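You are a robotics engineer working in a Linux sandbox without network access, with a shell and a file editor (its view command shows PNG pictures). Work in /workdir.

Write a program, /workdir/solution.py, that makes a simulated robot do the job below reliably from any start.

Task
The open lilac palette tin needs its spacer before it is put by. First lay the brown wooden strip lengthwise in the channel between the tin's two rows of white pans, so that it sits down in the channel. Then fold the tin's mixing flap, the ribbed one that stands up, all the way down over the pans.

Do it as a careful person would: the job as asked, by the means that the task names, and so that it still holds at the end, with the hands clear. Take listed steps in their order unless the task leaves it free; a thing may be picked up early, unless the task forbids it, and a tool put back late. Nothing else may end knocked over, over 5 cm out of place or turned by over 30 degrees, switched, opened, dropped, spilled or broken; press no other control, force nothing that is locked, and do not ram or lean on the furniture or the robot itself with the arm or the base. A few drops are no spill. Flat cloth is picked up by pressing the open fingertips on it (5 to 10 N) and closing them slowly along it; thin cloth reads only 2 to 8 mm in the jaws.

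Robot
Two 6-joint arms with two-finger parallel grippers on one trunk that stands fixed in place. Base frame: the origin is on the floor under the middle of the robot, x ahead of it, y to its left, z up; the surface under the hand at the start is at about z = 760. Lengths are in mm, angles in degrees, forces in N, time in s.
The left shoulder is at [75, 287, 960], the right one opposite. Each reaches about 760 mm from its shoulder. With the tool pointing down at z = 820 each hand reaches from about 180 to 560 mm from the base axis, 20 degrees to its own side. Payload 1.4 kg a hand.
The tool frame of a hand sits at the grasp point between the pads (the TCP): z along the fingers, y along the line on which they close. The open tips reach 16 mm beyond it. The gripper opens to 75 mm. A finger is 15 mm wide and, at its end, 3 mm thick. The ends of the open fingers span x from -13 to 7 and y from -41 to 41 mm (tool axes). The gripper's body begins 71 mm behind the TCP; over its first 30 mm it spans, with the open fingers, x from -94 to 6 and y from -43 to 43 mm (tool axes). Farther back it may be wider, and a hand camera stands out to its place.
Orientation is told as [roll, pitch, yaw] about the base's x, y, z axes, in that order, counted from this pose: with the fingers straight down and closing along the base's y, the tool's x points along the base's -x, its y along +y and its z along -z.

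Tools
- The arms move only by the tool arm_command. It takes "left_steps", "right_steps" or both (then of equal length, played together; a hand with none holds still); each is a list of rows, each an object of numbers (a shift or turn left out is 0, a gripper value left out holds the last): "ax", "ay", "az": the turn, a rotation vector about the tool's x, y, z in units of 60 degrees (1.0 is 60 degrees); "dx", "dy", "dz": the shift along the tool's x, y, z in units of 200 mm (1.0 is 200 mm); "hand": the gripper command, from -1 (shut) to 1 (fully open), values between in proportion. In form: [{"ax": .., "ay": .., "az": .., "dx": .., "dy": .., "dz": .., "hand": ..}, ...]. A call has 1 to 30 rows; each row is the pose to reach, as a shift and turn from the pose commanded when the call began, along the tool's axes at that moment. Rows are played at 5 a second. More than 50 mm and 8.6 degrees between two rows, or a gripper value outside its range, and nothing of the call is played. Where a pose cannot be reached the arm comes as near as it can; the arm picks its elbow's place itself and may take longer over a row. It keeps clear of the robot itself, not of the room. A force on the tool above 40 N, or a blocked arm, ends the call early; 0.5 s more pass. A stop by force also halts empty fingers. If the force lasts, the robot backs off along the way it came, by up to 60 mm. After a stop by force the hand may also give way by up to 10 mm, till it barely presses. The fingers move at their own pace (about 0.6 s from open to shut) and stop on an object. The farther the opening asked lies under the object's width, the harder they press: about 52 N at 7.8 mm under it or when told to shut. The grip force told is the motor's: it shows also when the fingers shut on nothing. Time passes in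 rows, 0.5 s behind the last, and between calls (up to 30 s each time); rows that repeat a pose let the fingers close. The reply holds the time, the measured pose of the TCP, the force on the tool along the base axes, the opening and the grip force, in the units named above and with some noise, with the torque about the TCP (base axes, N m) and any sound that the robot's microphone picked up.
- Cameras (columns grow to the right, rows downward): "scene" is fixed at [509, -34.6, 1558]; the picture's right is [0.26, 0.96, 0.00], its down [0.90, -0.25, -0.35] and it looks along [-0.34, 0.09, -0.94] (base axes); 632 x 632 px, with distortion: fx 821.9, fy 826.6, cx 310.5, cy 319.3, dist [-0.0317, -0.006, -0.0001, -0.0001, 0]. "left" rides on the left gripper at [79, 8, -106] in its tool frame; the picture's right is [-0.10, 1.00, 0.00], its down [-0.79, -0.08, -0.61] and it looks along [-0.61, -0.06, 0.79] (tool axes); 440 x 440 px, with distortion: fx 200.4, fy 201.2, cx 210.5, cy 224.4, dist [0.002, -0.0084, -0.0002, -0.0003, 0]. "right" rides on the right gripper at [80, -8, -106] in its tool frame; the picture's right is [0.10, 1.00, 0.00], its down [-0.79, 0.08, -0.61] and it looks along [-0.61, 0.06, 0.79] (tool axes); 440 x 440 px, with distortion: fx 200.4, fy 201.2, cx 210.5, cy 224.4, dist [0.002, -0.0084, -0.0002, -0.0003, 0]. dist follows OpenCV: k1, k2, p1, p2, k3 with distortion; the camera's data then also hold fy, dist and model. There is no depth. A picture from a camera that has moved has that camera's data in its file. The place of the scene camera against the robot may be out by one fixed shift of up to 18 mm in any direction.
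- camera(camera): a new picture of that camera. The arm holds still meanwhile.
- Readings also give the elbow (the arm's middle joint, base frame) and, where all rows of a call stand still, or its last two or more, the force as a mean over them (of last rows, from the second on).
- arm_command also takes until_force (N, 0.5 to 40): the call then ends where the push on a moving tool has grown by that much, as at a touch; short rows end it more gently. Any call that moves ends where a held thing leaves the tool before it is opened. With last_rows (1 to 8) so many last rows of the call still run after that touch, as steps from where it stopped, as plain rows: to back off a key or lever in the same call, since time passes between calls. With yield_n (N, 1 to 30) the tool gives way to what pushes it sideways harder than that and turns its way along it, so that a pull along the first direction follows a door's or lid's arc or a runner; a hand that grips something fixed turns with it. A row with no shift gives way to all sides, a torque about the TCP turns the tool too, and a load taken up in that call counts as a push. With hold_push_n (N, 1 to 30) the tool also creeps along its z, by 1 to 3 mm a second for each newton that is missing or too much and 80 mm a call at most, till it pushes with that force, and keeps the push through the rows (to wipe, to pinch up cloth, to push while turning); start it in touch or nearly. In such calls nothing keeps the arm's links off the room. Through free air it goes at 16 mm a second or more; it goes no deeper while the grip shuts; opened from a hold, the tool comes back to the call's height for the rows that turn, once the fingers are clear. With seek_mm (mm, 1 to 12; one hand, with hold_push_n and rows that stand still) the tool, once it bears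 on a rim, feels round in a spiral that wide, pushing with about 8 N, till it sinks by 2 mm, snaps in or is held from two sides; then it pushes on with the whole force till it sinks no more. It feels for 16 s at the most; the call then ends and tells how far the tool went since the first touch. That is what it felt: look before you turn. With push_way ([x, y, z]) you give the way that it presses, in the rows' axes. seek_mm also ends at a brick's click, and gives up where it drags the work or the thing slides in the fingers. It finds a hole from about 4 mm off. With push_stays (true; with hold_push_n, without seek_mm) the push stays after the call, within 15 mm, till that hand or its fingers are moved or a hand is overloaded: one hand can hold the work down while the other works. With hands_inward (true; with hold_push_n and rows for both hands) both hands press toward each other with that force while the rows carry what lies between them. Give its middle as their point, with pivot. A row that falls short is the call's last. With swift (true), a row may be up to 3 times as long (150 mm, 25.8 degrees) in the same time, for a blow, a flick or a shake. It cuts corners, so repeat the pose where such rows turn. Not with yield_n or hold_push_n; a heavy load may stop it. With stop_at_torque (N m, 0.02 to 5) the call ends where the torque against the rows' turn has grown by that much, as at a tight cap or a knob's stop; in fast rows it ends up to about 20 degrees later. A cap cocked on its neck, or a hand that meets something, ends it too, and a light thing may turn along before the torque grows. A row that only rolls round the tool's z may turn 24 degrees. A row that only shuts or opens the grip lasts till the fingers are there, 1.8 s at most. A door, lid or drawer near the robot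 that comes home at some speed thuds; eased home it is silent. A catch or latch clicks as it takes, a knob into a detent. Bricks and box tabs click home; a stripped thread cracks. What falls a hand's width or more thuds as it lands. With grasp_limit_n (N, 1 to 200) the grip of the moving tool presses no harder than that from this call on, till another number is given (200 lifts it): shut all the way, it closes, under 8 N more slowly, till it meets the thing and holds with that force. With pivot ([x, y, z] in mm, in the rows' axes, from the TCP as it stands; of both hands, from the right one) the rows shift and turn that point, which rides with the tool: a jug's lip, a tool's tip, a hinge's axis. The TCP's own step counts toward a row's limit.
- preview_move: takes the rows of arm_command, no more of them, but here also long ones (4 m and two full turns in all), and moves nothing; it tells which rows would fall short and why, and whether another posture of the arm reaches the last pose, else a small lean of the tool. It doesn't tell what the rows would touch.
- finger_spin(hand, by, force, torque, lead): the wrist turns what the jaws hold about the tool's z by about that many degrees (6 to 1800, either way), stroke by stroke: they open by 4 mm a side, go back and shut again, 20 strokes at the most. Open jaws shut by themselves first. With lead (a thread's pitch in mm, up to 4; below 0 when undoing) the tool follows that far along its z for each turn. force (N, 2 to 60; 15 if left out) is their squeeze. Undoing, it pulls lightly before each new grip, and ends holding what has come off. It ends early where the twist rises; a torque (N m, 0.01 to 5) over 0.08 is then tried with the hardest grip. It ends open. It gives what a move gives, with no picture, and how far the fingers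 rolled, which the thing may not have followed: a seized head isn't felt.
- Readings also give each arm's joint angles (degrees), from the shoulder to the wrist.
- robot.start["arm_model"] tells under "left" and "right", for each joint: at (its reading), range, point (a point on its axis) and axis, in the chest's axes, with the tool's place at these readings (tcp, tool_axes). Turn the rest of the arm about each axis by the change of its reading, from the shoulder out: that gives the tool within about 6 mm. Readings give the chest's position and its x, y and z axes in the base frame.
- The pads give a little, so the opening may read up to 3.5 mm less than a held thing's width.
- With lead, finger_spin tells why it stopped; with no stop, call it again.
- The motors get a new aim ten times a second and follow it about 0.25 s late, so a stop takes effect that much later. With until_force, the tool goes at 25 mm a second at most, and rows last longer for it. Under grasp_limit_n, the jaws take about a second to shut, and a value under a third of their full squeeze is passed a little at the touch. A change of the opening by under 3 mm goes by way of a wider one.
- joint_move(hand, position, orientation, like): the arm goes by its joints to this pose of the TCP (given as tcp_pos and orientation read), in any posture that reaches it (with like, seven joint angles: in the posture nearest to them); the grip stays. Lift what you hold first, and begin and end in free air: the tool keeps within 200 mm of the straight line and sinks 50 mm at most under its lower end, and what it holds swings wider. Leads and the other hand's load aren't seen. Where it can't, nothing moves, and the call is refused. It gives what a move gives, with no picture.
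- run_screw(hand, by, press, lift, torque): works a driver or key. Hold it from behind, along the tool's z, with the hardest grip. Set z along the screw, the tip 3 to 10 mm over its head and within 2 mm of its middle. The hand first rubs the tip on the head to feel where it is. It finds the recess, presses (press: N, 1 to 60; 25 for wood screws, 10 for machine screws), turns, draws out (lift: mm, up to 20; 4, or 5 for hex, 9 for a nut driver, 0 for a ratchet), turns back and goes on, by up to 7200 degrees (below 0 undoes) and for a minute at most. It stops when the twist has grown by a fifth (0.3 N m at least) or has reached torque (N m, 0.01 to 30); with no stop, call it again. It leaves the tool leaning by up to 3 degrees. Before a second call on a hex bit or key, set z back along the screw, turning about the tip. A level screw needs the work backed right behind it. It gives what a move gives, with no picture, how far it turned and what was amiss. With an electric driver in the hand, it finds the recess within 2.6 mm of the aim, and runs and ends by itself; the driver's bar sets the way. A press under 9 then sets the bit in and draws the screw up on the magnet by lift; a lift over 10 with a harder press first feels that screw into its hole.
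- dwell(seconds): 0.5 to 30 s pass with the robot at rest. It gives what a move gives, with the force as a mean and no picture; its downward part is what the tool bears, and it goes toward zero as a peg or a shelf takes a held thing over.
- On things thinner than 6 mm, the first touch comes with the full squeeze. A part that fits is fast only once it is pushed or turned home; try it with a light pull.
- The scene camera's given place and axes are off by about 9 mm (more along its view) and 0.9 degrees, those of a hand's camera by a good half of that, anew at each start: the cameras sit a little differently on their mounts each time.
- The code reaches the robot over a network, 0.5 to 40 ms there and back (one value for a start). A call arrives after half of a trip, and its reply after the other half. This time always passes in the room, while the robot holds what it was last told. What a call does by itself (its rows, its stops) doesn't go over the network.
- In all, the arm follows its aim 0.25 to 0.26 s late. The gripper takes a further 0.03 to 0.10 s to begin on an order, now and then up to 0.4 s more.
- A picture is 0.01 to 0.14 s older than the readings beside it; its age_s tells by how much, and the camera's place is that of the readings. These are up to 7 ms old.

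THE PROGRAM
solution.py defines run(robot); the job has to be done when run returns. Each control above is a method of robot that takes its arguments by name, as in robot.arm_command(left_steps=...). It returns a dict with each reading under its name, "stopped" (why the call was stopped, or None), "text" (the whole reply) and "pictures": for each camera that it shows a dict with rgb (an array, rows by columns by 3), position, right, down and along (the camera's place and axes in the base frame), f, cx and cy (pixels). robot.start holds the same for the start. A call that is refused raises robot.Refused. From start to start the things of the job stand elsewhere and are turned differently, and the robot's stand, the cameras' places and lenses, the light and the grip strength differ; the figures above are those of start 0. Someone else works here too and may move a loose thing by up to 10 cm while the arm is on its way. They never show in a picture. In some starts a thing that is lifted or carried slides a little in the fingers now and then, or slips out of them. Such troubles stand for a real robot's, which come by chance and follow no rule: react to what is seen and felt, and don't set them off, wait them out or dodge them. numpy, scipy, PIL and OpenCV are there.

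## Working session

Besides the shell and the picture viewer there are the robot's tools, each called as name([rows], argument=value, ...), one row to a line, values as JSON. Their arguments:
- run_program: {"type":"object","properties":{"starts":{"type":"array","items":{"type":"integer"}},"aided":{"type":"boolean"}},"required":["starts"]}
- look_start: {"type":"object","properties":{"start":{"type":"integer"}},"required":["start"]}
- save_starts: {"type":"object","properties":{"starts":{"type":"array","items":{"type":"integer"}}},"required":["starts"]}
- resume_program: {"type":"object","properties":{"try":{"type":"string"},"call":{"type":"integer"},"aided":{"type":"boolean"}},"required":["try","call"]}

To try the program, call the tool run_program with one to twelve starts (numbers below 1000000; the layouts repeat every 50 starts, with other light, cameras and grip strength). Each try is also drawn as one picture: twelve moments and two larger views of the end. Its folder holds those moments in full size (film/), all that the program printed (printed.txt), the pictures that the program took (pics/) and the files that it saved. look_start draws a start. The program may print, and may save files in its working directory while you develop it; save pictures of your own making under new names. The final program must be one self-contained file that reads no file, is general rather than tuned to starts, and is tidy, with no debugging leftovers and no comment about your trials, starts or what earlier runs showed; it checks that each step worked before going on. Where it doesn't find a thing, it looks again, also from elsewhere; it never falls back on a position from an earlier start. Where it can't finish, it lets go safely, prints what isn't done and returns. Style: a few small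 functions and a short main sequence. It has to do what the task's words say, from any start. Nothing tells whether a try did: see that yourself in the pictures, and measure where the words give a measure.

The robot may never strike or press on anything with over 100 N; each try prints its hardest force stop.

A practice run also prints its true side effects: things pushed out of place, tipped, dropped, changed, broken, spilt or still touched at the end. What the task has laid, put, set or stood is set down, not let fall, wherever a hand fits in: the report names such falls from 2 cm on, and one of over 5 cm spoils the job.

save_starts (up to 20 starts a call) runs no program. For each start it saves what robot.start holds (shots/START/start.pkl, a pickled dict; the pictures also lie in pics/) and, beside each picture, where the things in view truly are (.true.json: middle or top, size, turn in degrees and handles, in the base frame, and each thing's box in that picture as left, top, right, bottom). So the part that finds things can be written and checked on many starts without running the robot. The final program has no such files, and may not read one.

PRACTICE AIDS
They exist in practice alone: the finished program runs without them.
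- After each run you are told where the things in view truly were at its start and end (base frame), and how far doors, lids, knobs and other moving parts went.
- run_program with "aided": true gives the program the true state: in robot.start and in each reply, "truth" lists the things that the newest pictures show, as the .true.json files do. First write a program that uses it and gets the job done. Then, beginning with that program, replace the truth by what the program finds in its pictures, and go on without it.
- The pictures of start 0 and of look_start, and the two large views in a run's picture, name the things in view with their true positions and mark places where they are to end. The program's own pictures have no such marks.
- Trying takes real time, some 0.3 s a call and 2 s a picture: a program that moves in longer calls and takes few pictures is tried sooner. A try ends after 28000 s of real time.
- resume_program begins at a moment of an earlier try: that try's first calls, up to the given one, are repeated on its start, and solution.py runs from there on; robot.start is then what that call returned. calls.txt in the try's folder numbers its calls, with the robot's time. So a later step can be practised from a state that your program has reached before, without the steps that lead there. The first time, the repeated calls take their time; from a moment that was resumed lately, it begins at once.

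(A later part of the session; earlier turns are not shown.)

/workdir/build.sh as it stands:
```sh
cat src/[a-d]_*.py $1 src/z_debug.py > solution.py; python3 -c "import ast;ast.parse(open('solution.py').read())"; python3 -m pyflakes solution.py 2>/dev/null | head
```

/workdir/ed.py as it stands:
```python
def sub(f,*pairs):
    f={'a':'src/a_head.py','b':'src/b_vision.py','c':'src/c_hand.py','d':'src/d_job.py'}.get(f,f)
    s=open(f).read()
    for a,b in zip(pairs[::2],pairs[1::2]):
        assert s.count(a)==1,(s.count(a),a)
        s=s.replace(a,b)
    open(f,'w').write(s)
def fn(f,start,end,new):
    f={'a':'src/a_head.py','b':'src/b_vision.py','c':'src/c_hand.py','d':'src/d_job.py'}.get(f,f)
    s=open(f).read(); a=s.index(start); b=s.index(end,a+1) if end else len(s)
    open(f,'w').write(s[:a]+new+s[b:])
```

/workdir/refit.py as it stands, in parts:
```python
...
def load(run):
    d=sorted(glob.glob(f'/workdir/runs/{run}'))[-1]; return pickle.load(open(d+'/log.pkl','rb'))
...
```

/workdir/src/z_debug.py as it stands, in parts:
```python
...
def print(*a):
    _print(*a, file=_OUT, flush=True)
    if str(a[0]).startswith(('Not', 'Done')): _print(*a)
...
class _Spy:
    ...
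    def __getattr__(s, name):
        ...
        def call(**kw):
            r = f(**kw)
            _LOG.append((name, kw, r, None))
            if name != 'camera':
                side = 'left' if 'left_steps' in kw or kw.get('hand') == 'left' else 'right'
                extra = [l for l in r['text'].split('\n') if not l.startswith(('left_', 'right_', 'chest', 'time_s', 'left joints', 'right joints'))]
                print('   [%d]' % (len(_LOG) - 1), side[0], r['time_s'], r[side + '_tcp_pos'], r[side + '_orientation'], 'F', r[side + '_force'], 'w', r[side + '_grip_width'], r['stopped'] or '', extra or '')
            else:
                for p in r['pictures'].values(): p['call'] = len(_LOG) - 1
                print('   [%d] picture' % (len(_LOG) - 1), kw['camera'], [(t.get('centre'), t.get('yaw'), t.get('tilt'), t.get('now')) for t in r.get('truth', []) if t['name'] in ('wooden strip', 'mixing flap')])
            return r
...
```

```bash
cd /workdir && ls runs | tail -8; grep -n "stops so far" runs/017_start5/trace.txt | head -2 | cut -c1-400; python3 - <<'E'
from ed import *
sub('src/z_debug.py',"'left joints', 'right joints'))]","'left joints', 'right joints')) and 'stops so far' not in l]")
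E
grep -v "fit " runs/017_start5/trace.txt | sed "s/\['[^]]*stops so far[^]]*\]//" | sed -n 25,62p | cut -c1-330
```

```text
015_start12
016_start12
017_start1
017_start2
017_start3
017_start4
017_start5
017_start6
56:   [41] l 55.9 [338.7, -30.8, 784.2] [2.6, -29.2, -91.8] F [2.4, -2.0, 2.6] w 27.6 stopped in row 1 (left hand): the force on the tool passed its limit at 40 N (the readings are from after the stop); the commanded pose is now the measured one ['stops so far: 1, the hardest at 40 N', 'stopped in row 1 (left hand): the force on the tool passed its limit at 40 N (the readings are from after the st
57:   [42] l 57.6 [337.7, -27.0, 877.1] [1.8, -28.4, -91.4] F [0.2, -0.1, -3.7] w 27.6  ['stops so far: 1, the hardest at 40 N']
   [22] l 39.5 [348.9, 129.6, 808.6] [0.0, -27.3, -27.3] F [0.5, -0.5, -4.9] w 13.9  
   [23] picture left [([361.0, 130.0, 786.0], -32.0, 1, None), ([419.0, -55.0, 809.0], None, None, 100.0)]
PICK held [-10.2   0.6  -2.9]
   [24] picture scene [([361.0, 130.0, 786.0], -32.0, 1, None), ([419.0, -55.0, 809.0], None, None, 100.0)]
MOVED (np.float64(0.2663751498718201), np.float64(0.11606731114727194))
   [25] l 43.8 [329.3, -16.0, 811.0] [0.5, -25.8, -90.3] F [-2.7, 3.3, 0.5] w 13.9  
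   [26] l 44.6 [328.3, -15.4, 806.9] [0.2, -25.4, -90.2] F [-3.8, 4.6, 0.7] w 13.9  
   [27] l 45.3 [329.2, -16.6, 804.8] [0.4, -25.6, -90.3] F [-0.2, 2.0, 1.0] w 13.9  
   [28] l 46.1 [330.0, -17.5, 801.2] [0.4, -25.7, -90.3] F [-0.7, 1.5, 0.7] w 13.9  
   [29] l 46.8 [330.9, -18.2, 797.4] [0.5, -25.8, -90.3] F [-0.2, 0.7, 1.0] w 13.9  
   [30] l 47.6 [331.6, -19.2, 793.9] [0.8, -26.1, -90.5] F [0.6, -0.3, 1.5] w 13.9  
   [31] l 48.3 [332.1, -19.9, 792.0] [0.9, -26.3, -90.6] F [0.2, 0.5, 1.9] w 13.9  
   [32] l 49.1 [333.3, -20.6, 791.2] [1.2, -26.6, -90.7] F [0.8, -0.9, 5.1] w 13.9  
   [33] l 49.8 [334.8, -23.8, 790.0] [1.7, -27.4, -91.1] F [-0.1, 1.1, 4.6] w 13.9  
   [34] l 50.6 [336.4, -26.6, 789.0] [2.1, -28.1, -91.3] F [0.7, 0.7, 5.6] w 13.9  
   [35] l 51.3 [336.8, -28.5, 787.4] [2.3, -28.5, -91.5] F [-0.3, 0.0, 6.6] w 13.9  
   [36] l 52.1 [337.4, -28.2, 787.5] [2.3, -28.6, -91.5] F [0.1, 1.1, 9.1] w 13.9  
   [37] l 52.8 [337.5, -28.2, 787.0] [2.3, -28.6, -91.5] F [-3.0, 3.1, 10.9] w 13.9  
   [38] l 53.6 [337.3, -28.4, 786.5] [2.4, -28.6, -91.6] F [-4.5, 2.7, 13.2] w 13.9  
   [39] l 54.3 [338.1, -28.4, 786.1] [2.4, -28.7, -91.5] F [-5.6, 5.2, 15.3] w 13.9  
   [40] l 55.1 [337.7, -29.2, 785.8] [2.5, -28.7, -91.6] F [-5.0, 6.2, 19.0] w 13.9  
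   [41] l 55.9 [338.7, -30.8, 784.2] [2.6, -29.2, -91.8] F [2.4, -2.0, 2.6] w 27.6 stopped in row 1 (left hand): the force on the tool passed its limit at 40 N (the readings are from after the stop); the commanded pose is now the measured one 
   [42] l 57.6 [337.7, -27.0, 877.1] [1.8, -28.4, -91.4] F [0.2, -0.1, -3.7] w 27.6  
   [43] l 58.5 [336.5, -23.9, 879.2] [1.1, -27.7, -90.9] F [-5.2, 3.4, -2.3] w 27.6  
   [44] l 61.8 [301.8, 368.2, 951.5] [0.2, -10.3, -30.2] F [-5.3, -2.6, -3.2] w 27.6  
   [45] picture scene [([348.0, -36.0, 765.0], -95.0, 0, None), ([419.0, -55.0, 809.0], None, None, 100.0)]
   [46] r 65.3 [442.2, -112.1, 891.6] [1.3, -29.1, 89.4] F [-9.3, -3.0, -1.9] w 75.1  
   [47] picture right [([348.0, -36.0, 765.0], -95.0, 0, None), ([419.0, -55.0, 809.0], None, None, 100.0)]
   [48] picture right [([348.0, -36.0, 765.0], -95.0, 0, None), ([419.0, -55.0, 809.0], None, None, 100.0)]
WOOD 0.0
   [49] r 68.6 [305.4, -368.3, 949.7] [2.8, -12.9, 30.1] F [-1.4, 1.7, -1.4] w 75.1  
   [50] picture scene [([348.0, -36.0, 765.0], -95.0, 0, None), ([419.0, -55.0, 809.0], None, None, 100.0)]
   [51] r 72.9 [342.4, -47.0, 889.9] [3.4, -28.2, 82.0] F [-0.1, -1.7, 0.1] w 33.9  
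   [52] r 73.8 [347.3, -42.9, 840.3] [2.6, -28.9, 82.6] F [0.9, 0.7, 2.4] w 33.9  
   [53] picture right [([346.0, -37.0, 765.0], -95.0, 0, None), ([419.0, -55.0, 809.0], None, None, 100.0)]
   [54] r 79.8 [344.0, -44.6, 804.5] [3.2, -28.9, 83.3] F [-3.9, -2.2, 0.3] w 33.9  
   [55] picture right [([281.0, -52.0, 765.0], -96.0, 0, None), ([419.0, -55.0, 809.0], None, None, 100.0)]
   [56] r 81.5 [342.5, -44.7, 883.0] [3.7, -28.5, 83.2] F [-0.3, -0.6, -2.1] w 33.9  
```

```bash
cd /workdir && python3 - <<'E'
import json,glob,numpy as np
for n in range(0,40):
    f=glob.glob(f'shots/{n}/pics/*scene.true.json') or glob.glob(f'shots/{n}/**/*scene*.true.json',recursive=True)
    d=json.load(open(f[0]))
    d=d if isinstance(d,list) else d.get('things',d)
    if n==0: print(d)
    print(n,[(t['name'][:10],[int(v) for v in (t.get('centre') or t.get('top'))[:2]],t.get('yaw')) for t in d if 'flap' not in t['name']])
E
ls runs/017_start3 runs/017_start3/film
```

```text
[{'name': 'wooden strip', 'centre': [343.0, 111.0, 766.0], 'size': [108.0, 15.0, 10.0], 'yaw': -154.0, 'tilt': 0, 'foot_top_z': [760.0, 771.0], 'box': [366, 369, 452, 461]}, {'name': 'pan rack channel', 'top': [409.0, -55.0, 765.0], 'size': [116.0, 16.0], 'yaw': -90.0}, {'name': 'mixing flap', 'centre': [369.0, -55.0, 809.0], 'handles': [[363.0, -55.0, 839.0]], 'moves': 'turns', 'axis': [0.0, -1.0, 0.0], 'pivot': [375.0, -55.0, 776.0], 'now': 100.0, 'shut_open': [0.0, 184.0], 'box': [189, 448, 312, 503]}, {'name': 'pan rack spring tab', 'centre': [380.0, -105.0, 769.0], 'moves': 'turns', 'axis': [0.0, -1.0, 0.0], 'pivot': [379.0, -105.0, 765.0], 'now': -1.3, 'shut_open': [-5.0, 12.0], 'box': [194, 504, 210, 510]}, {'name': 'pan rack spring tab', 'centre': [380.0, -88.0, 769.0], 'moves': 'turns', 'axis': [0.0, -1.0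, 0.0], 'pivot': [379.0, -88.0, 765.0], 'now': -1.3, 'shut_open': [-5.0, 12.0], 'box': [211, 500, 227, 505]}, {'name': 'half pan', 'centre': [390.0, -105.0, 770.0], 'size': [16.0, 19.0, 10.0], 'yaw': -90.0, 'tilt': 0, 'foot_top_z': [765.0, 775.0], 'box': [194, 506, 214, 530]}, {'name': 'pan rack spring tab', 'centre': [380.0, -72.0, 769.0], 'moves': 'turns', 'axis': [0.0, -1.0, 0.0], 'pivot': [379.0, -72.0, 765.0], 'now': -1.3, 'shut_open': [-5.0, 12.0], 'box': [228, 495, 244, 500]}, {'name': 'half pan', 'centre': [390.0, -88.0, 770.0], 'size': [16.0, 19.0, 10.0], 'yaw': -90.0, 'tilt': 0, 'foot_top_z': [765.0, 775.0], 'box': [211, 502, 232, 525]}, {'name': 'half pan', 'centre': [390.0, -72.0, 770.0], 'size': [16.0, 19.0, 10.0], 'yaw': -90.0, 'tilt': 0, 'foot_top_z': [765.0, 775.0], 'box': [228, 497, 249, 521]}, {'name': 'pan rack spring tab', 'centre': [380.0, -55.0, 769.0], 'moves': 'turns', 'axis': [0.0, -1.0, 0.0], 'pivot': [379.0, -55.0, 765.0], 'now': -1.3, 'shut_open': [-5.0, 12.0], 'box': [246, 490, 261, 496]}, {'name': 'half pan', 'centre': [390.0, -55.0, 770.0], 'size': [16.0, 19.0, 10.0], 'yaw': -90.0, 'tilt': 0, 'foot_top_z': [765.0, 775.0], 'box': [246, 492, 266, 516]}, {'name': 'pan rack spring tab', 'centre': [380.0, -38.0, 769.0], 'moves': 'turns', 'axis': [0.0, -1.0, 0.0], 'pivot': [379.0, -38.0, 765.0], 'now': -1.3, 'shut_open': [-5.0, 12.0], 'box': [263, 486, 278, 491]}, {'name': 'half pan', 'centre': [390.0, -38.0, 770.0], 'size': [16.0, 19.0, 10.0], 'yaw': -90.0, 'tilt': 0, 'foot_top_z': [765.0, 775.0], 'box': [263, 488, 283, 512]}, {'name': 'half pan', 'centre': [427.0, -105.0, 770.0], 'size': [16.0, 19.0, 10.0], 'yaw': -90.0, 'tilt': 0, 'foot_top_z': [765.0, 775.0], 'box': [202, 545, 223, 569]}, {'name': 'pan rack spring tab', 'centre': [380.0, -22.0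, 769.0], 'moves': 'turns', 'axis': [0.0, -1.0, 0.0], 'pivot': [379.0, -22.0, 765.0], 'now': -1.3, 'shut_open': [-5.0, 12.0], 'box': [280, 481, 295, 487]}, {'name': 'half pan', 'centre': [427.0, -88.0, 770.0], 'size': [16.0, 19.0, 10.0], 'yaw': -90.0, 'tilt': 0, 'foot_top_z': [765.0, 775.0], 'box': [219, 540, 240, 564]}]
0 [('wooden str', [343, 111], -154.0), ('pan rack c', [409, -55], -90.0), ('pan rack s', [380, -105], None), ('pan rack s', [380, -88], None), ('half pan', [390, -105], -90.0), ('pan rack s', [380, -72], None), ('half pan', [390, -88], -90.0), ('half pan', [390, -72], -90.0), ('pan rack s', [380, -55], None), ('half pan', [390, -55], -90.0), ('pan rack s', [380, -38], None), ('half pan', [390, -38], -90.0), ('half pan', [427, -105], -90.0), ('pan rack s', [380, -22], None), ('half pan', [427, -88], -90.0)]
1 [('wooden str', [308, 50], -127.0), ('pan rack c', [409, -105], -90.0), ('pan rack s', [380, -155], None), ('half pan', [390, -155], -90.0), ('pan rack s', [380, -138], None), ('half pan', [390, -138], -90.0), ('pan rack s', [380, -122], None), ('half pan', [390, -122], -90.0), ('half pan', [427, -155], -90.0), ('pan rack s', [380, -105], None), ('half pan', [427, -138], -90.0), ('half pan', [390, -105], -90.0), ('half pan', [427, -122], -90.0), ('pan rack s', [380, -88], None), ('pan rack s', [380, -55], None)]
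2 [('wooden str', [322, 123], -19.0), ('pan rack c', [459, -55], -90.0), ('half pan', [440, -5], -90.0), ('half pan', [440, -22], -90.0), ('half pan', [477, -5], -90.0), ('half pan', [440, -38], -90.0), ('half pan', [477, -22], -90.0), ('half pan', [440, -105], -90.0), ('half pan', [440, -88], -90.0), ('half pan', [440, -55], -90.0), ('half pan', [477, -38], -90.0), ('half pan', [440, -72], -90.0), ('palette ti', [459, -55], -90.0), ('pan rack', [459, -55], -90.0), ('half pan', [477, -55], -90.0)]
3 [('wooden str', [370, 84], 149.0), ('pan rack c', [459, -105], -90.0), ('half pan', [440, -155], -90.0), ('half pan', [440, -138], -90.0), ('half pan', [440, -122], -90.0), ('half pan', [440, -105], -90.0), ('half pan', [440, -88], -90.0), ('half pan', [440, -72], -90.0), ('palette ti', [459, -105], -90.0), ('pan rack', [459, -105], -90.0), ('half pan', [440, -55], -90.0), ('half pan', [477, -155], -90.0), ('half pan', [477, -138], -90.0), ('half pan', [477, -122], -90.0), ('half pan', [477, -105], -90.0)]
4 [('wooden str', [307, 108], -51.0), ('pan rack c', [409, -55], -90.0), ('half pan', [390, -5], -90.0), ('half pan', [390, -22], -90.0), ('half pan', [427, -5], -90.0), ('half pan', [390, -38], -90.0), ('half pan', [427, -22], -90.0), ('half pan', [390, -55], -90.0), ('half pan', [427, -38], -90.0), ('half pan', [390, -105], -90.0), ('palette ti', [409, -55], -90.0), ('pan rack', [409, -55], -90.0), ('half pan', [390, -88], -90.0), ('half pan', [390, -72], -90.0), ('half pan', [427, -55], -90.0)]
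5 [('wooden str', [366, 128], -31.0), ('pan rack c', [459, -55], -90.0), ('half pan', [440, -105], -90.0), ('half pan', [440, -88], -90.0), ('half pan', [440, -72], -90.0), ('half pan', [477, -105], -90.0), ('half pan', [440, -55], -90.0), ('half pan', [477, -88], -90.0), ('half pan', [477, -72], -90.0), ('half pan', [440, -38], -90.0), ('palette ti', [459, -55], -90.0), ('pan rack', [459, -55], -90.0), ('half pan', [477, -55], -90.0), ('half pan', [440, -22], -90.0), ('half pan', [440, -5], -90.0)]
6 [('wooden str', [407, 116], 54.0), ('pan rack c', [509, -55], -90.0), ('pan rack s', [480, -105], None), ('pan rack s', [480, -88], None), ('pan rack s', [480, -72], None), ('half pan', [490, -105], -90.0), ('half pan', [490, -88], -90.0), ('pan rack s', [480, -55], None), ('half pan', [490, -72], -90.0), ('pan rack s', [480, -38], None), ('half pan', [490, -55], -90.0), ('pan rack s', [480, -5], None), ('pan rack s', [480, -22], None), ('half pan', [490, -38], -90.0), ('half pan', [490, -5], -90.0)]
7 [('wooden str', [333, 111], 175.0), ('pan rack c', [409, -55], -90.0), ('half pan', [390, -105], -90.0), ('half pan', [390, -72], -90.0), ('half pan', [390, -55], -90.0), ('half pan', [427, -105], -90.0), ('half pan', [390, -38], -90.0), ('half pan', [427, -88], -90.0), ('palette ti', [409, -55], -90.0), ('pan rack', [409, -55], -90.0), ('half pan', [427, -72], -90.0), ('half pan', [390, -22], -90.0), ('half pan', [427, -55], -90.0), ('half pan', [390, -5], -90.0), ('half pan', [427, -38], -90.0)]
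8 [('wooden str', [401, 70], -52.0), ('pan rack c', [459, -105], -90.0), ('pan rack s', [430, -122], None), ('half pan', [440, -122], -90.0), ('pan rack s', [430, -105], None), ('half pan', [440, -105], -90.0), ('pan rack s', [430, -88], None), ('half pan', [477, -155], -90.0), ('half pan', [440, -88], -90.0), ('half pan', [477, -138], -90.0), ('pan rack s', [430, -72], None), ('palette ti', [459, -105], -90.0), ('pan rack', [459, -105], -90.0), ('half pan', [477, -122], -90.0), ('half pan', [440, -72], -90.0)]
9 [('wooden str', [382, 110], -5.0), ('pan rack c', [459, -55], -90.0), ('pan rack s', [430, -72], None), ('half pan', [440, -105], -90.0), ('half pan', [440, -88], -90.0), ('pan rack s', [430, -55], None), ('half pan', [440, -72], -90.0), ('half pan', [440, -55], -90.0), ('pan rack s', [430, -38], None), ('half pan', [440, -38], -90.0), ('pan rack s', [430, -22], None), ('half pan', [440, -22], -90.0), ('half pan', [477, -105], -90.0), ('palette ti', [459, -55], -90.0), ('pan rack', [459, -55], -90.0)]
10 [('wooden str', [341, 137], 127.0), ('pan rack c', [459, -55], -90.0), ('palette ti', [459, -55], -90.0), ('half pan', [440, -5], -90.0), ('pan rack', [459, -55], -90.0), ('half pan', [477, -105], -90.0), ('half pan', [477, -88], -90.0), ('half pan', [477, -72], -90.0), ('half pan', [477, -55], -90.0), ('half pan', [477, -38], -90.0), ('half pan', [477, -22], -90.0), ('half pan', [477, -5], -90.0), ('palette li', [529, -55], None), ('paint tube', [600, -274], -87.0), ('paint tube', [604, -306], -90.0)]
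11 [('wooden str', [448, 126], 43.0), ('pan rack c', [509, -55], -90.0), ('steel rule', [510, 490], -89.0), ('pan rack s', [480, -105], None), ('pan rack s', [480, -88], None), ('pan rack s', [480, -72], None), ('half pan', [490, -105], -90.0), ('half pan', [490, -88], -90.0), ('pan rack s', [480, -55], None), ('half pan', [490, -72], -90.0), ('pan rack s', [480, -38], None), ('half pan', [490, -55], -90.0), ('pencil', [555, 469], -93.0), ('pan rack s', [480, -22], None), ('half pan', [490, -38], -90.0)]
12 [('wooden str', [412, 163], 38.0), ('pan rack c', [509, -5], -90.0), ('half pan', [490, -55], -90.0), ('half pan', [490, -38], -90.0), ('half pan', [490, -22], -90.0), ('half pan', [490, -5], -90.0), ('half pan', [490, 12], -90.0), ('half pan', [490, 28], -90.0), ('steel rule', [510, 540], -89.0), ('palette ti', [509, -5], -90.0), ('pan rack', [509, -5], -90.0), ('half pan', [490, 45], -90.0), ('half pan', [527, -55], -90.0), ('half pan', [527, -39], -90.0), ('half pan', [527, -22], -90.0)]
13 [('wooden str', [386, 107], 159.0), ('pan rack c', [509, -55], -90.0), ('steel rule', [510, 490], -89.0), ('half pan', [490, -105], -90.0), ('half pan', [490, -88], -90.0), ('half pan', [490, -72], -90.0), ('half pan', [490, -55], -90.0), ('half pan', [490, -38], -90.0), ('half pan', [527, -105], -90.0), ('pencil', [555, 469], -93.0), ('half pan', [490, -22], -90.0), ('palette ti', [509, -55], -90.0), ('half pan', [527, -89], -90.0), ('pan rack', [509, -55], -90.0), ('half pan', [527, -72], -90.0)]
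14 [('wooden str', [314, 168], 150.0), ('pan rack c', [409, -5], -90.0), ('half pan', [390, -55], -90.0), ('half pan', [390, -38], -90.0), ('half pan', [390, -22], -90.0), ('half pan', [390, -5], -90.0), ('half pan', [427, -55], -90.0), ('half pan', [427, -38], -90.0), ('half pan', [390, 12], -90.0), ('half pan', [427, -22], -90.0), ('palette ti', [409, -5], -90.0), ('pan rack', [409, -5], -90.0), ('half pan', [427, -5], -90.0), ('half pan', [390, 28], -90.0), ('half pan', [390, 45], -90.0)]
15 [('wooden str', [375, 54], 28.0), ('pan rack c', [509, -105], -90.0), ('half pan', [490, -155], -90.0), ('half pan', [490, -138], -90.0), ('half pan', [490, -122], -90.0), ('half pan', [490, -105], -90.0), ('half pan', [490, -88], -90.0), ('half pan', [527, -155], -90.0), ('half pan', [527, -139], -90.0), ('palette ti', [509, -105], -90.0), ('pan rack', [509, -105], -90.0), ('half pan', [490, -72], -90.0), ('half pan', [527, -122], -90.0), ('half pan', [527, -105], -90.0), ('half pan', [490, -55], -90.0)]
16 [('wooden str', [429, 108], -11.0), ('pan rack c', [509, -55], -90.0), ('half pan', [490, -105], -90.0), ('half pan', [490, -88], -90.0), ('half pan', [490, -72], -90.0), ('half pan', [490, -55], -90.0), ('steel rule', [510, 490], -89.0), ('half pan', [490, -38], -90.0), ('half pan', [490, -22], -90.0), ('palette ti', [509, -55], -90.0), ('pan rack', [509, -55], -90.0), ('half pan', [527, -105], -90.0), ('half pan', [490, -5], -90.0), ('half pan', [527, -89], -90.0), ('half pan', [527, -72], -90.0)]
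17 [('wooden str', [315, 157], 19.0), ('pan rack c', [409, -5], -90.0), ('half pan', [390, -55], -90.0), ('half pan', [427, -55], -90.0), ('half pan', [390, -38], -90.0), ('half pan', [427, -38], -90.0), ('half pan', [390, -22], -90.0), ('half pan', [427, -22], -90.0), ('half pan', [390, -5], -90.0), ('palette ti', [409, -5], -90.0), ('pan rack', [409, -5], -90.0), ('half pan', [427, -5], -90.0), ('half pan', [390, 12], -90.0), ('half pan', [427, 12], -90.0), ('paint tube', [550, -224], -87.0)]
18 [('wooden str', [384, 135], -61.0), ('pan rack c', [509, -55], -90.0), ('half pan', [490, -105], -90.0), ('half pan', [490, -88], -90.0), ('half pan', [490, -72], -90.0), ('half pan', [527, -105], -90.0), ('half pan', [490, -55], -90.0), ('half pan', [527, -89], -90.0), ('half pan', [490, -38], -90.0), ('half pan', [527, -72], -90.0), ('palette ti', [509, -55], -90.0), ('pan rack', [509, -55], -90.0), ('half pan', [490, -5], -90.0), ('half pan', [527, -55], -90.0), ('half pan', [490, -22], -90.0)]
19 [('wooden str', [378, 67], -79.0), ('pan rack c', [459, -105], -90.0), ('half pan', [440, -155], -90.0), ('half pan', [440, -138], -90.0), ('half pan', [477, -155], -90.0), ('half pan', [440, -122], -90.0), ('half pan', [477, -138], -90.0), ('half pan', [440, -105], -90.0), ('half pan', [440, -55], -90.0), ('half pan', [477, -122], -90.0), ('palette ti', [459, -105], -90.0), ('pan rack', [459, -105], -90.0), ('half pan', [440, -72], -90.0), ('half pan', [440, -88], -90.0), ('half pan', [477, -105], -90.0)]
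20 [('wooden str', [330, 101], 18.0), ('pan rack c', [409, -55], -90.0), ('half pan', [390, -105], -90.0), ('half pan', [427, -105], -90.0), ('half pan', [390, -88], -90.0), ('half pan', [427, -88], -90.0), ('half pan', [390, -72], -90.0), ('half pan', [427, -72], -90.0), ('half pan', [390, -55], -90.0), ('palette ti', [409, -55], -90.0), ('pan rack', [409, -55], -90.0), ('half pan', [427, -55], -90.0), ('half pan', [390, -38], -90.0), ('half pan', [427, -38], -90.0), ('paint tube', [550, -274], -87.0)]
21 [('wooden str', [368, 53], -32.0), ('pan rack c', [459, -105], -90.0), ('half pan', [440, -155], -90.0), ('pan rack s', [430, -105], None), ('half pan', [440, -105], -90.0), ('pan rack s', [430, -88], None), ('half pan', [477, -155], -90.0), ('half pan', [440, -88], -90.0), ('half pan', [477, -138], -90.0), ('palette ti', [459, -105], -90.0), ('pan rack s', [430, -72], None), ('pan rack', [459, -105], -90.0), ('half pan', [477, -122], -90.0), ('half pan', [440, -72], -90.0), ('half pan', [477, -105], -90.0)]
22 [('wooden str', [340, 102], 124.0), ('pan rack c', [459, -55], -90.0), ('half pan', [440, -105], -90.0), ('half pan', [440, -88], -90.0), ('half pan', [440, -72], -90.0), ('half pan', [440, -55], -90.0), ('half pan', [440, -38], -90.0), ('half pan', [440, -22], -90.0), ('palette ti', [459, -55], -90.0), ('pan rack', [459, -55], -90.0), ('half pan', [477, -105], -90.0), ('half pan', [477, -88], -90.0), ('half pan', [440, -5], -90.0), ('half pan', [477, -72], -90.0), ('half pan', [477, -55], -90.0)]
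23 [('wooden str', [372, 136], 101.0), ('pan rack c', [409, -55], -90.0), ('half pan', [390, -105], -90.0), ('half pan', [390, -88], -90.0), ('half pan', [427, -105], -90.0), ('half pan', [390, -72], -90.0), ('half pan', [427, -88], -90.0), ('half pan', [390, -5], -90.0), ('half pan', [390, -55], -90.0), ('half pan', [427, -72], -90.0), ('half pan', [390, -22], -90.0), ('palette ti', [409, -55], -90.0), ('pan rack', [409, -55], -90.0), ('half pan', [427, -5], -90.0), ('half pan', [427, -55], -90.0)]
24 [('wooden str', [368, 106], -34.0), ('pan rack c', [459, -55], -90.0), ('half pan', [440, -5], -90.0), ('half pan', [440, -105], -90.0), ('half pan', [440, -88], -90.0), ('half pan', [440, -72], -90.0), ('half pan', [440, -22], -90.0), ('half pan', [440, -55], -90.0), ('half pan', [440, -38], -90.0), ('half pan', [477, -5], -90.0), ('half pan', [477, -105], -90.0), ('palette ti', [459, -55], -90.0), ('pan rack', [459, -55], -90.0), ('half pan', [477, -88], -90.0), ('half pan', [477, -72], -90.0)]
25 [('wooden str', [359, 136], -123.0), ('pan rack c', [409, -55], -90.0), ('half pan', [390, -105], -90.0), ('half pan', [390, -88], -90.0), ('half pan', [390, -72], -90.0), ('half pan', [390, -55], -90.0), ('half pan', [427, -105], -90.0), ('half pan', [390, -38], -90.0), ('half pan', [427, -88], -90.0), ('palette ti', [409, -55], -90.0), ('pan rack', [409, -55], -90.0), ('half pan', [427, -72], -90.0), ('half pan', [390, -22], -90.0), ('half pan', [427, -55], -90.0), ('half pan', [390, -5], -90.0)]
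26 [('wooden str', [302, 84], -86.0), ('pan rack c', [409, -105], -90.0), ('half pan', [390, -55], -90.0), ('half pan', [390, -72], -90.0), ('half pan', [390, -88], -90.0), ('half pan', [427, -55], -90.0), ('half pan', [390, -105], -90.0), ('half pan', [427, -72], -90.0), ('half pan', [390, -155], -90.0), ('half pan', [390, -138], -90.0), ('half pan', [390, -122], -90.0), ('half pan', [427, -88], -90.0), ('palette ti', [409, -105], -90.0), ('pan rack', [409, -105], -90.0), ('half pan', [427, -105], -90.0)]
27 [('wooden str', [377, 184], -28.0), ('pan rack c', [509, -5], -90.0), ('pan rack s', [480, -55], None), ('pan rack s', [480, -38], None), ('half pan', [490, -55], -90.0), ('pan rack s', [480, -22], None), ('half pan', [490, -38], -90.0), ('pan rack s', [480, 45], None), ('half pan', [490, -22], -90.0), ('pan rack s', [480, -5], None), ('half pan', [490, 45], -90.0), ('half pan', [490, -5], -90.0), ('pan rack s', [480, 28], None), ('pan rack s', [480, 12], None), ('half pan', [490, 28], -90.0)]
28 [('wooden str', [331, 139], 68.0), ('pan rack c', [459, -55], -90.0), ('half pan', [440, -88], -90.0), ('half pan', [440, -72], -90.0), ('half pan', [440, -55], -90.0), ('half pan', [440, -38], -90.0), ('half pan', [477, -105], -90.0), ('half pan', [440, -22], -90.0), ('palette ti', [459, -55], -90.0), ('pan rack', [459, -55], -90.0), ('half pan', [477, -88], -90.0), ('half pan', [440, -5], -90.0), ('half pan', [477, -72], -90.0), ('half pan', [477, -55], -90.0), ('half pan', [477, -38], -90.0)]
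29 [('wooden str', [378, 123], 175.0), ('pan rack c', [459, -55], -90.0), ('pan rack s', [430, -5], None), ('half pan', [440, -5], -90.0), ('pan rack s', [430, -105], None), ('pan rack s', [430, -22], None), ('pan rack s', [430, -88], None), ('half pan', [440, -105], -90.0), ('half pan', [440, -22], -90.0), ('pan rack s', [430, -72], None), ('half pan', [440, -88], -90.0), ('pan rack s', [430, -38], None), ('half pan', [440, -72], -90.0), ('pan rack s', [430, -55], None), ('half pan', [440, -38], -90.0)]
30 [('wooden str', [315, 153], -179.0), ('pan rack c', [409, -5], -90.0), ('half pan', [390, -55], -90.0), ('half pan', [390, -38], -90.0), ('half pan', [390, -22], -90.0), ('half pan', [427, -55], -90.0), ('half pan', [390, -5], -90.0), ('half pan', [427, -38], -90.0), ('half pan', [427, -22], -90.0), ('half pan', [390, 12], -90.0), ('palette ti', [409, -5], -90.0), ('pan rack', [409, -5], -90.0), ('half pan', [427, -5], -90.0), ('half pan', [390, 28], -90.0), ('half pan', [427, 12], -90.0)]
31 [('wooden str', [376, 139], 146.0), ('pan rack c', [459, -55], -90.0), ('half pan', [440, -5], -90.0), ('half pan', [440, -22], -90.0), ('half pan', [440, -38], -90.0), ('half pan', [477, -5], -90.0), ('half pan', [440, -55], -90.0), ('half pan', [477, -22], -90.0), ('half pan', [477, -38], -90.0), ('half pan', [440, -72], -90.0), ('palette ti', [459, -55], -90.0), ('pan rack', [459, -55], -90.0), ('half pan', [477, -55], -90.0), ('half pan', [440, -88], -90.0), ('half pan', [440, -105], -90.0)]
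32 [('wooden str', [359, 114], -106.0), ('pan rack c', [409, -55], -90.0), ('half pan', [390, -5], -90.0), ('half pan', [390, -105], -90.0), ('half pan', [390, -88], -90.0), ('half pan', [390, -22], -90.0), ('half pan', [390, -72], -90.0), ('half pan', [390, -55], -90.0), ('half pan', [390, -38], -90.0), ('half pan', [427, -105], -90.0), ('half pan', [427, -88], -90.0), ('half pan', [427, -22], -90.0), ('palette ti', [409, -55], -90.0), ('half pan', [427, -72], -90.0), ('pan rack', [409, -55], -90.0)]
33 [('wooden str', [395, 187], 122.0), ('pan rack c', [459, -5], -90.0), ('half pan', [440, -55], -90.0), ('half pan', [440, -38], -90.0), ('half pan', [440, -22], -90.0), ('half pan', [440, -5], -90.0), ('half pan', [477, -55], -90.0), ('half pan', [440, 45], -90.0), ('half pan', [440, 12], -90.0), ('half pan', [477, -38], -90.0), ('palette ti', [459, -5], -90.0), ('pan rack', [459, -5], -90.0), ('half pan', [477, -22], -90.0), ('half pan', [440, 28], -90.0), ('half pan', [477, -5], -90.0)]
34 [('wooden str', [359, 123], -88.0), ('pan rack c', [459, -55], -90.0), ('half pan', [440, -105], -90.0), ('half pan', [440, -88], -90.0), ('half pan', [440, -72], -90.0), ('half pan', [477, -105], -90.0), ('half pan', [440, -55], -90.0), ('half pan', [477, -88], -90.0), ('pan rack s', [487, -105], None), ('pan rack s', [487, -88], None), ('half pan', [477, -72], -90.0), ('half pan', [440, -38], -90.0), ('palette ti', [459, -55], -90.0), ('pan rack', [459, -55], -90.0), ('pan rack s', [487, -72], None)]
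35 [('wooden str', [285, 156], -164.0), ('pan rack c', [409, -5], -90.0), ('half pan', [390, -55], -90.0), ('half pan', [390, -38], -90.0), ('half pan', [390, -22], -90.0), ('half pan', [390, -5], -90.0), ('half pan', [390, 12], -90.0), ('half pan', [390, 28], -90.0), ('half pan', [427, -55], -90.0), ('palette ti', [409, -5], -90.0), ('pan rack', [409, -5], -90.0), ('half pan', [427, -38], -90.0), ('half pan', [390, 45], -90.0), ('half pan', [427, -22], -90.0), ('half pan', [427, -5], -90.0)]
36 [('wooden str', [312, 89], 100.0), ('pan rack c', [409, -105], -90.0), ('half pan', [390, -55], -90.0), ('half pan', [390, -72], -90.0), ('half pan', [390, -88], -90.0), ('half pan', [427, -55], -90.0), ('half pan', [427, -72], -90.0), ('half pan', [390, -105], -90.0), ('half pan', [390, -155], -90.0), ('half pan', [390, -138], -90.0), ('half pan', [427, -88], -90.0), ('half pan', [390, -122], -90.0), ('palette ti', [409, -105], -90.0), ('pan rack', [409, -105], -90.0), ('half pan', [427, -105], -90.0)]
37 [('wooden str', [345, 57], -1.0), ('pan rack c', [459, -105], -90.0), ('half pan', [440, -155], -90.0), ('half pan', [440, -138], -90.0), ('half pan', [440, -122], -90.0), ('half pan', [440, -105], -90.0), ('half pan', [477, -155], -90.0), ('half pan', [477, -138], -90.0), ('half pan', [440, -88], -90.0), ('palette ti', [459, -105], -90.0), ('half pan', [477, -122], -90.0), ('pan rack', [459, -105], -90.0), ('half pan', [440, -72], -90.0), ('half pan', [477, -105], -90.0), ('half pan', [477, -88], -90.0)]
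38 [('wooden str', [410, 156], -60.0), ('pan rack c', [459, -5], -90.0), ('half pan', [440, -55], -90.0), ('half pan', [440, -38], -90.0), ('half pan', [440, -22], -90.0), ('half pan', [440, -5], -90.0), ('half pan', [477, -55], -90.0), ('half pan', [477, -38], -90.0), ('half pan', [440, 12], -90.0), ('palette ti', [459, -5], -90.0), ('pan rack', [459, -5], -90.0), ('half pan', [477, -22], -90.0), ('half pan', [440, 28], -90.0), ('half pan', [477, -5], -90.0), ('half pan', [440, 45], -90.0)]
39 [('wooden str', [423, 89], -104.0), ('pan rack c', [459, -105], -90.0), ('half pan', [440, -155], -90.0), ('half pan', [440, -138], -90.0), ('half pan', [440, -122], -90.0), ('half pan', [440, -105], -90.0), ('half pan', [440, -88], -90.0), ('half pan', [440, -72], -90.0), ('palette ti', [459, -105], -90.0), ('pan rack', [459, -105], -90.0), ('half pan', [440, -55], -90.0), ('half pan', [477, -155], -90.0), ('half pan', [477, -138], -90.0), ('half pan', [477, -122], -90.0), ('half pan', [477, -105], -90.0)]
runs/017_start3:
calls.txt
film
film.png
log.pkl
pics
printed.txt
solution.py
trace.txt

runs/017_start3/film:
00_0s.png
01_5s.png
02_12s.png
03_22s.png
04_37s.png
05_45s.png
06_50s.png
07_60s.png
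08_67s.png
09_83s.png
10_89s.png
11_89s.png
```

View /workdir/runs/017_start3/film.png

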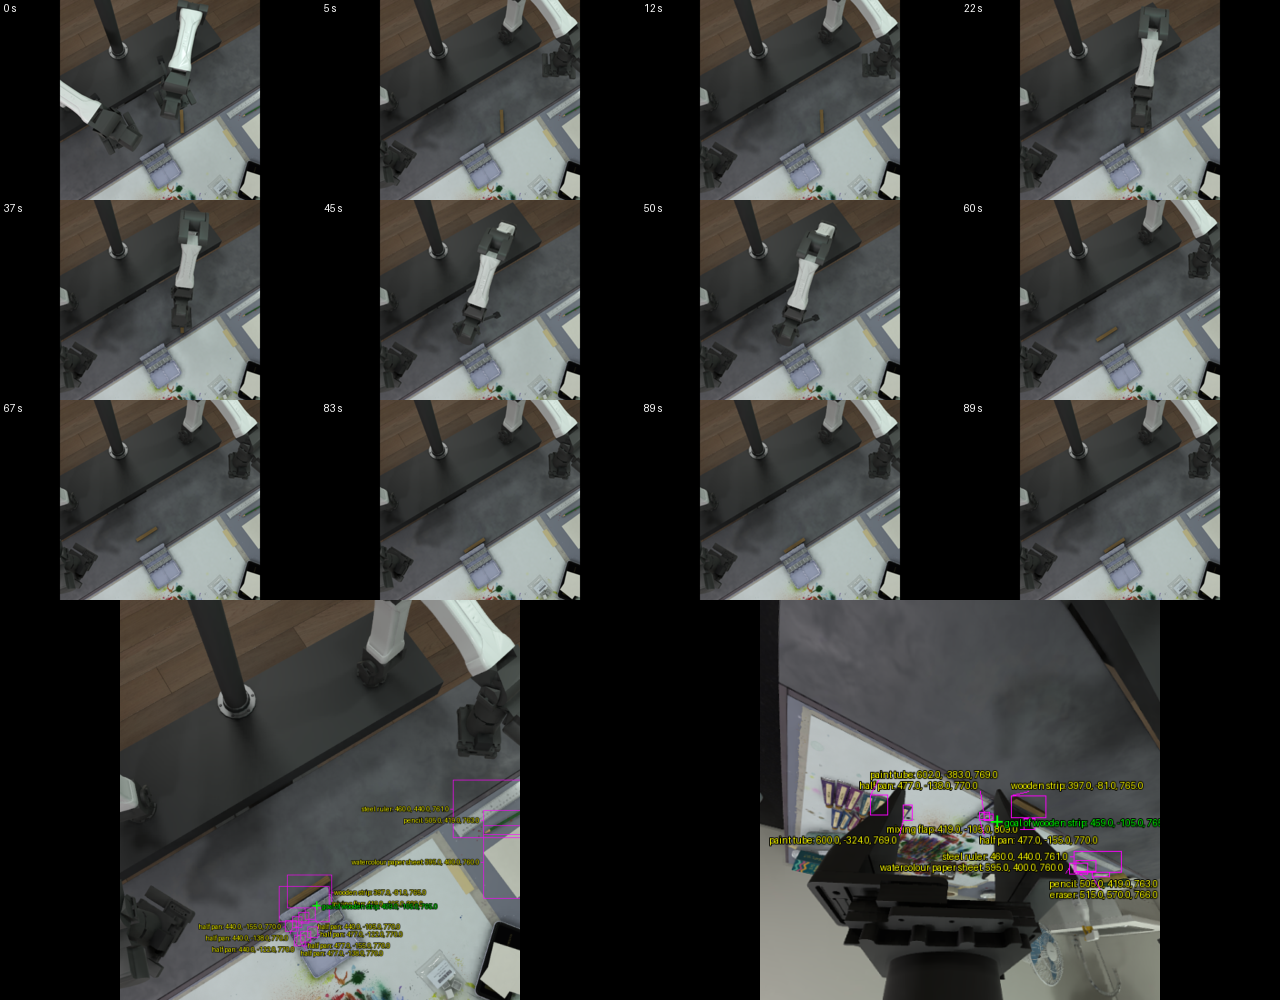

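```bash
cd /workdir && python3 - <<'E'
import pickle,numpy as np
np.set_printoptions(precision=1,suppress=True,linewidth=200)
s=pickle.load(open('shots/0/start.pkl','rb'))
print(np.array(s['arm_model']['right']['range']).tolist())
E
for n in 1 3 5 6; do echo == $n; grep picture runs/017_start$n/trace.txt | sed 's/, (\[[^]]*\], None, None, [0-9.]*)//' | awk '{k=$4 $5; if(k!=p) print; p=k}' | cut -c1-80 | head -14; done
```

```text
[[-148.0, 173.0], [-88.0, 118.0], [0.0, 0.0], [2.0, 175.0], [-88.0, 88.0], [2.0, 178.0], [-118.0, 118.0]]
== 1
   [3] picture scene [([308.0, 50.0, 765.0], -127.0, 0, None)]
   [13] picture right [([294.0, 120.0, 765.0], -124.0, 0, None)]
   [36] picture right [([291.0, 118.0, 787.0], -124.0, 1, None)]
   [41] picture right [([406.0, -107.0, 800.0], -90.0, 1, None)]
   [43] picture right [([405.0, -107.0, 792.0], -90.0, 15, None)]
   [45] picture right [([408.0, -106.0, 795.0], -90.0, 14, None)]
   [47] picture right [([412.0, -106.0, 778.0], -90.0, 9, None)]
   [53] picture scene [([411.0, -105.0, 770.0], -90.0, 0, None)]
== 3
   [3] picture scene [([370.0, 84.0, 765.0], 149.0, 0, None)]
   [23] picture left [([366.0, 85.0, 788.0], 148.0, 1, None)]
   [44] picture scene [([335.0, -84.0, 765.0], 90.0, 0, None)]
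   [54] picture right [([397.0, -81.0, 765.0], 91.0, 0, None)]
== 5
   [3] picture scene [([366.0, 128.0, 765.0], -31.0, 0, None)]
   [23] picture left [([361.0, 130.0, 786.0], -32.0, 1, None)]
   [45] picture scene [([348.0, -36.0, 765.0], -95.0, 0, None)]
   [53] picture right [([346.0, -37.0, 765.0], -95.0, 0, None)]
   [55] picture right [([281.0, -52.0, 765.0], -96.0, 0, None)]
   [78] picture right [([278.0, -54.0, 790.0], -96.0, 1, None)]
   [83] picture right [([457.0, -58.0, 798.0], -89.0, 0, None)]
   [85] picture right [([459.0, -58.0, 792.0], -89.0, 15, None)]
   [87] picture right [([457.0, -58.0, 793.0], -90.0, 15, None)]
   [89] picture right [([458.0, -57.0, 797.0], -89.0, 15, None)]
   [91] picture right [([462.0, -59.0, 777.0], -90.0, 9, None)]
   [93] picture right [([462.0, -60.0, 776.0], -89.0, 4, None)]
   [98] picture scene [([459.0, -59.0, 770.0], -90.0, 0, None)]
== 6
   [3] picture scene [([407.0, 116.0, 765.0], 54.0, 0, None)]
   [11] picture right [([382.0, 162.0, 765.0], 54.0, 0, None)]
   [15] picture scene [([365.0, 191.0, 765.0], 52.0, 0, None)]
   [38] picture right [([362.0, 189.0, 768.0], 51.0, 1, None)]
   [43] picture right [([509.0, -58.0, 792.0], 90.0, 1, None)]
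   [46] picture right [([505.0, -55.0, 796.0], 90.0, 16, None)]
   [48] picture right [([508.0, -56.0, 794.0], 90.0, 15, None)]
   [50] picture right [([511.0, -56.0, 784.0], 89.0, 10, None)]
   [52] picture right [([509.0, -57.0, 792.0], 89.0, 11, None)]
   [54] picture right [([506.0, -57.0, 797.0], 90.0, 15, None)]
   [56] picture right [([507.0, -57.0, 796.0], 90.0, 15, None)]
   [58] picture right [([511.0, -57.0, 778.0], 89.0, 10, None)]
   [60] picture right [([513.0, -57.0, 777.0], 90.0, 3, None)]
   [65] picture scene [([513.0, -56.0, 770.0], 90.0, 0, None)]
```

```bash
cd /workdir && grep -v "fit " runs/017_start6/trace.txt | sed 's/, (\[[^]]*\], None, None, [0-9.]*)//' | awk '/\[2[2-9]\]|\[3[0-9]\]|\[4[0-6]\]|PICK|SETT/' | cut -c1-130; python3 - <<'E'
import pickle,numpy as np
np.set_printoptions(precision=1,suppress=True,linewidth=200)
L,F=pickle.load(open('runs/017_start6/log.pkl','rb'))
for i in range(25,43):
    n,kw,r,_=L[i]
    if n=='arm_command':
        rows=kw['right_steps']; print(i,len(rows),np.array([rows[-1][k]*200 for k in('dx','dy','dz')]),r['right_joint angles'])
E
```

```text
   [22] r 38.1 [356.0, 196.4, 845.7] [3.7, -32.4, 50.5] F [0.4, -0.7, 2.1] w 33.2  
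   [23] picture right [([365.0, 191.0, 765.0], 52.0, 0, None)]
   [24] r 44.1 [347.2, 209.2, 818.4] [3.6, -34.0, 49.7] F [0.7, 2.7, 0.0] w 33.2  
   [25] picture right [([365.0, 191.0, 765.0], 52.0, 0, None)]
   [26] r 49.7 [344.7, 207.5, 806.5] [3.4, -32.5, 50.1] F [2.0, 2.7, 0.9] w 33.2  
   [27] picture right [([365.0, 191.0, 765.0], 52.0, 0, None)]
   [28] r 50.7 [345.7, 211.1, 806.5] [3.7, -33.4, 50.1] F [-1.3, -0.7, 3.4] w 33.2  
   [29] r 51.4 [345.8, 210.9, 801.4] [3.6, -33.3, 50.1] F [0.4, -0.6, 2.2] w 33.2  
   [30] r 52.2 [345.8, 210.7, 798.0] [3.6, -33.3, 50.1] F [0.1, 0.2, 2.0] w 33.2  
   [31] r 52.9 [345.9, 210.8, 797.0] [3.7, -33.3, 50.0] F [-0.6, -1.3, 3.7] w 33.2  
   [32] r 53.6 [345.9, 210.7, 796.6] [3.7, -33.3, 50.0] F [-1.4, -3.8, 3.8] w 33.2  
PICK right touch - vision 1.3401511313455785
   [33] r 59.2 [344.9, 208.3, 798.8] [3.6, -32.2, 50.3] F [-0.3, -1.2, 0.5] w 33.2  
   [34] r 64.5 [344.5, 209.0, 804.3] [3.6, -32.5, 50.1] F [-1.4, -2.3, 0.0] w 33.2  
   [35] r 69.9 [345.1, 208.7, 801.4] [3.5, -32.5, 50.1] F [0.1, 1.0, -0.6] w 33.2  
SETTLED 3 0.4394937275233133
   [36] r 71.0 [344.8, 208.9, 801.3] [3.4, -32.5, 50.2] F [-0.8, -0.2, -0.7] w 13.8  
PICK depth 5.335604313899921 width 13.8
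   [37] r 71.9 [343.5, 205.9, 805.0] [3.2, -31.5, 50.3] F [2.7, 4.2, -2.4] w 13.8  
   [38] picture right [([362.0, 189.0, 768.0], 51.0, 1, None)]
PICK held [-9.6 -0.6 -1. ]
   [39] picture scene [([362.0, 189.0, 769.0], 51.0, 1, None)]
   [40] r 77.4 [390.9, -196.3, 805.3] [-5.5, -29.1, 92.5] F [-1.2, -0.1, -1.2] w 13.8  
   [41] r 78.8 [509.1, -196.0, 812.3] [-6.8, -28.9, 93.5] F [-8.5, -0.6, 0.6] w 13.8  
   [42] r 80.3 [507.5, -55.1, 817.7] [-5.8, -30.9, 93.1] F [-6.5, -2.1, 0.6] w 13.8  
   [43] picture right [([509.0, -58.0, 792.0], 90.0, 1, None)]
   [44] r 86.7 [508.4, -56.5, 815.5] [10.0, -38.3, 86.5] F [5.7, 0.7, -1.2] w 13.8  
   [45] r 92.0 [509.3, -54.9, 818.1] [9.9, -38.7, 86.6] F [1.5, -0.6, -0.2] w 13.8  
SETTLED 2 0.4987730905843364
   [46] picture right [([505.0, -55.0, 796.0], 90.0, 16, None)]
SETTLED 2 2.2051991419574506
26 24 [ 7.4 -1.8  7.6] [60.7, 58.5, 0.0, 60.2, 28.7, 92.2, 8.9]
28 1 [5.5 0.3 9.2] [60.8, 58.7, 0.0, 60.3, 27.5, 92.2, 8.9]
29 1 [ 2.1 -0.2  3.4] [60.7, 59.2, 0.0, 60.5, 26.9, 92.2, 8.9]
30 1 [ 2.1 -0.2  3.4] [60.7, 59.4, 0.0, 60.8, 26.4, 92.2, 8.9]
31 1 [ 2.1 -0.2  3.4] [60.7, 59.6, 0.0, 60.8, 26.2, 92.2, 8.9]
32 1 [ 2.1 -0.2  3.4] [60.7, 59.6, 0.0, 60.9, 26.2, 92.2, 8.9]
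33 25 [-11.5   1.1 -18.2] [60.7, 59.7, 0.0, 59.7, 28.3, 92.0, 8.8]
34 24 [-0.8  0.1 -1.3] [60.7, 59.1, 0.0, 59.6, 28.7, 92.2, 9.0]
35 24 [ 0.8 -0.4  0.9] [60.7, 59.3, 0.0, 59.9, 28.1, 92.2, 8.9]
36 2 [ 0. -0. -0.] [60.7, 59.3, 0.0, 59.9, 28.1, 92.3, 8.9]
37 2 [ -7.1   1.1 -10.7] [60.7, 59.2, 0.0, 59.0, 30.3, 92.2, 8.9]
40 14 [ 238.9 -287.  -163.6] [10.9, 21.2, 0.0, 122.5, 25.5, 62.3, -77.5]
41 4 [   6.6 -114.5    8.3] [8.1, 41.4, 0.0, 87.4, 40.9, 62.1, -81.1]
42 5 [-125.8    0.    66. ] [24.4, 47.7, 0.0, 75.8, 38.3, 64.0, -62.8]
```

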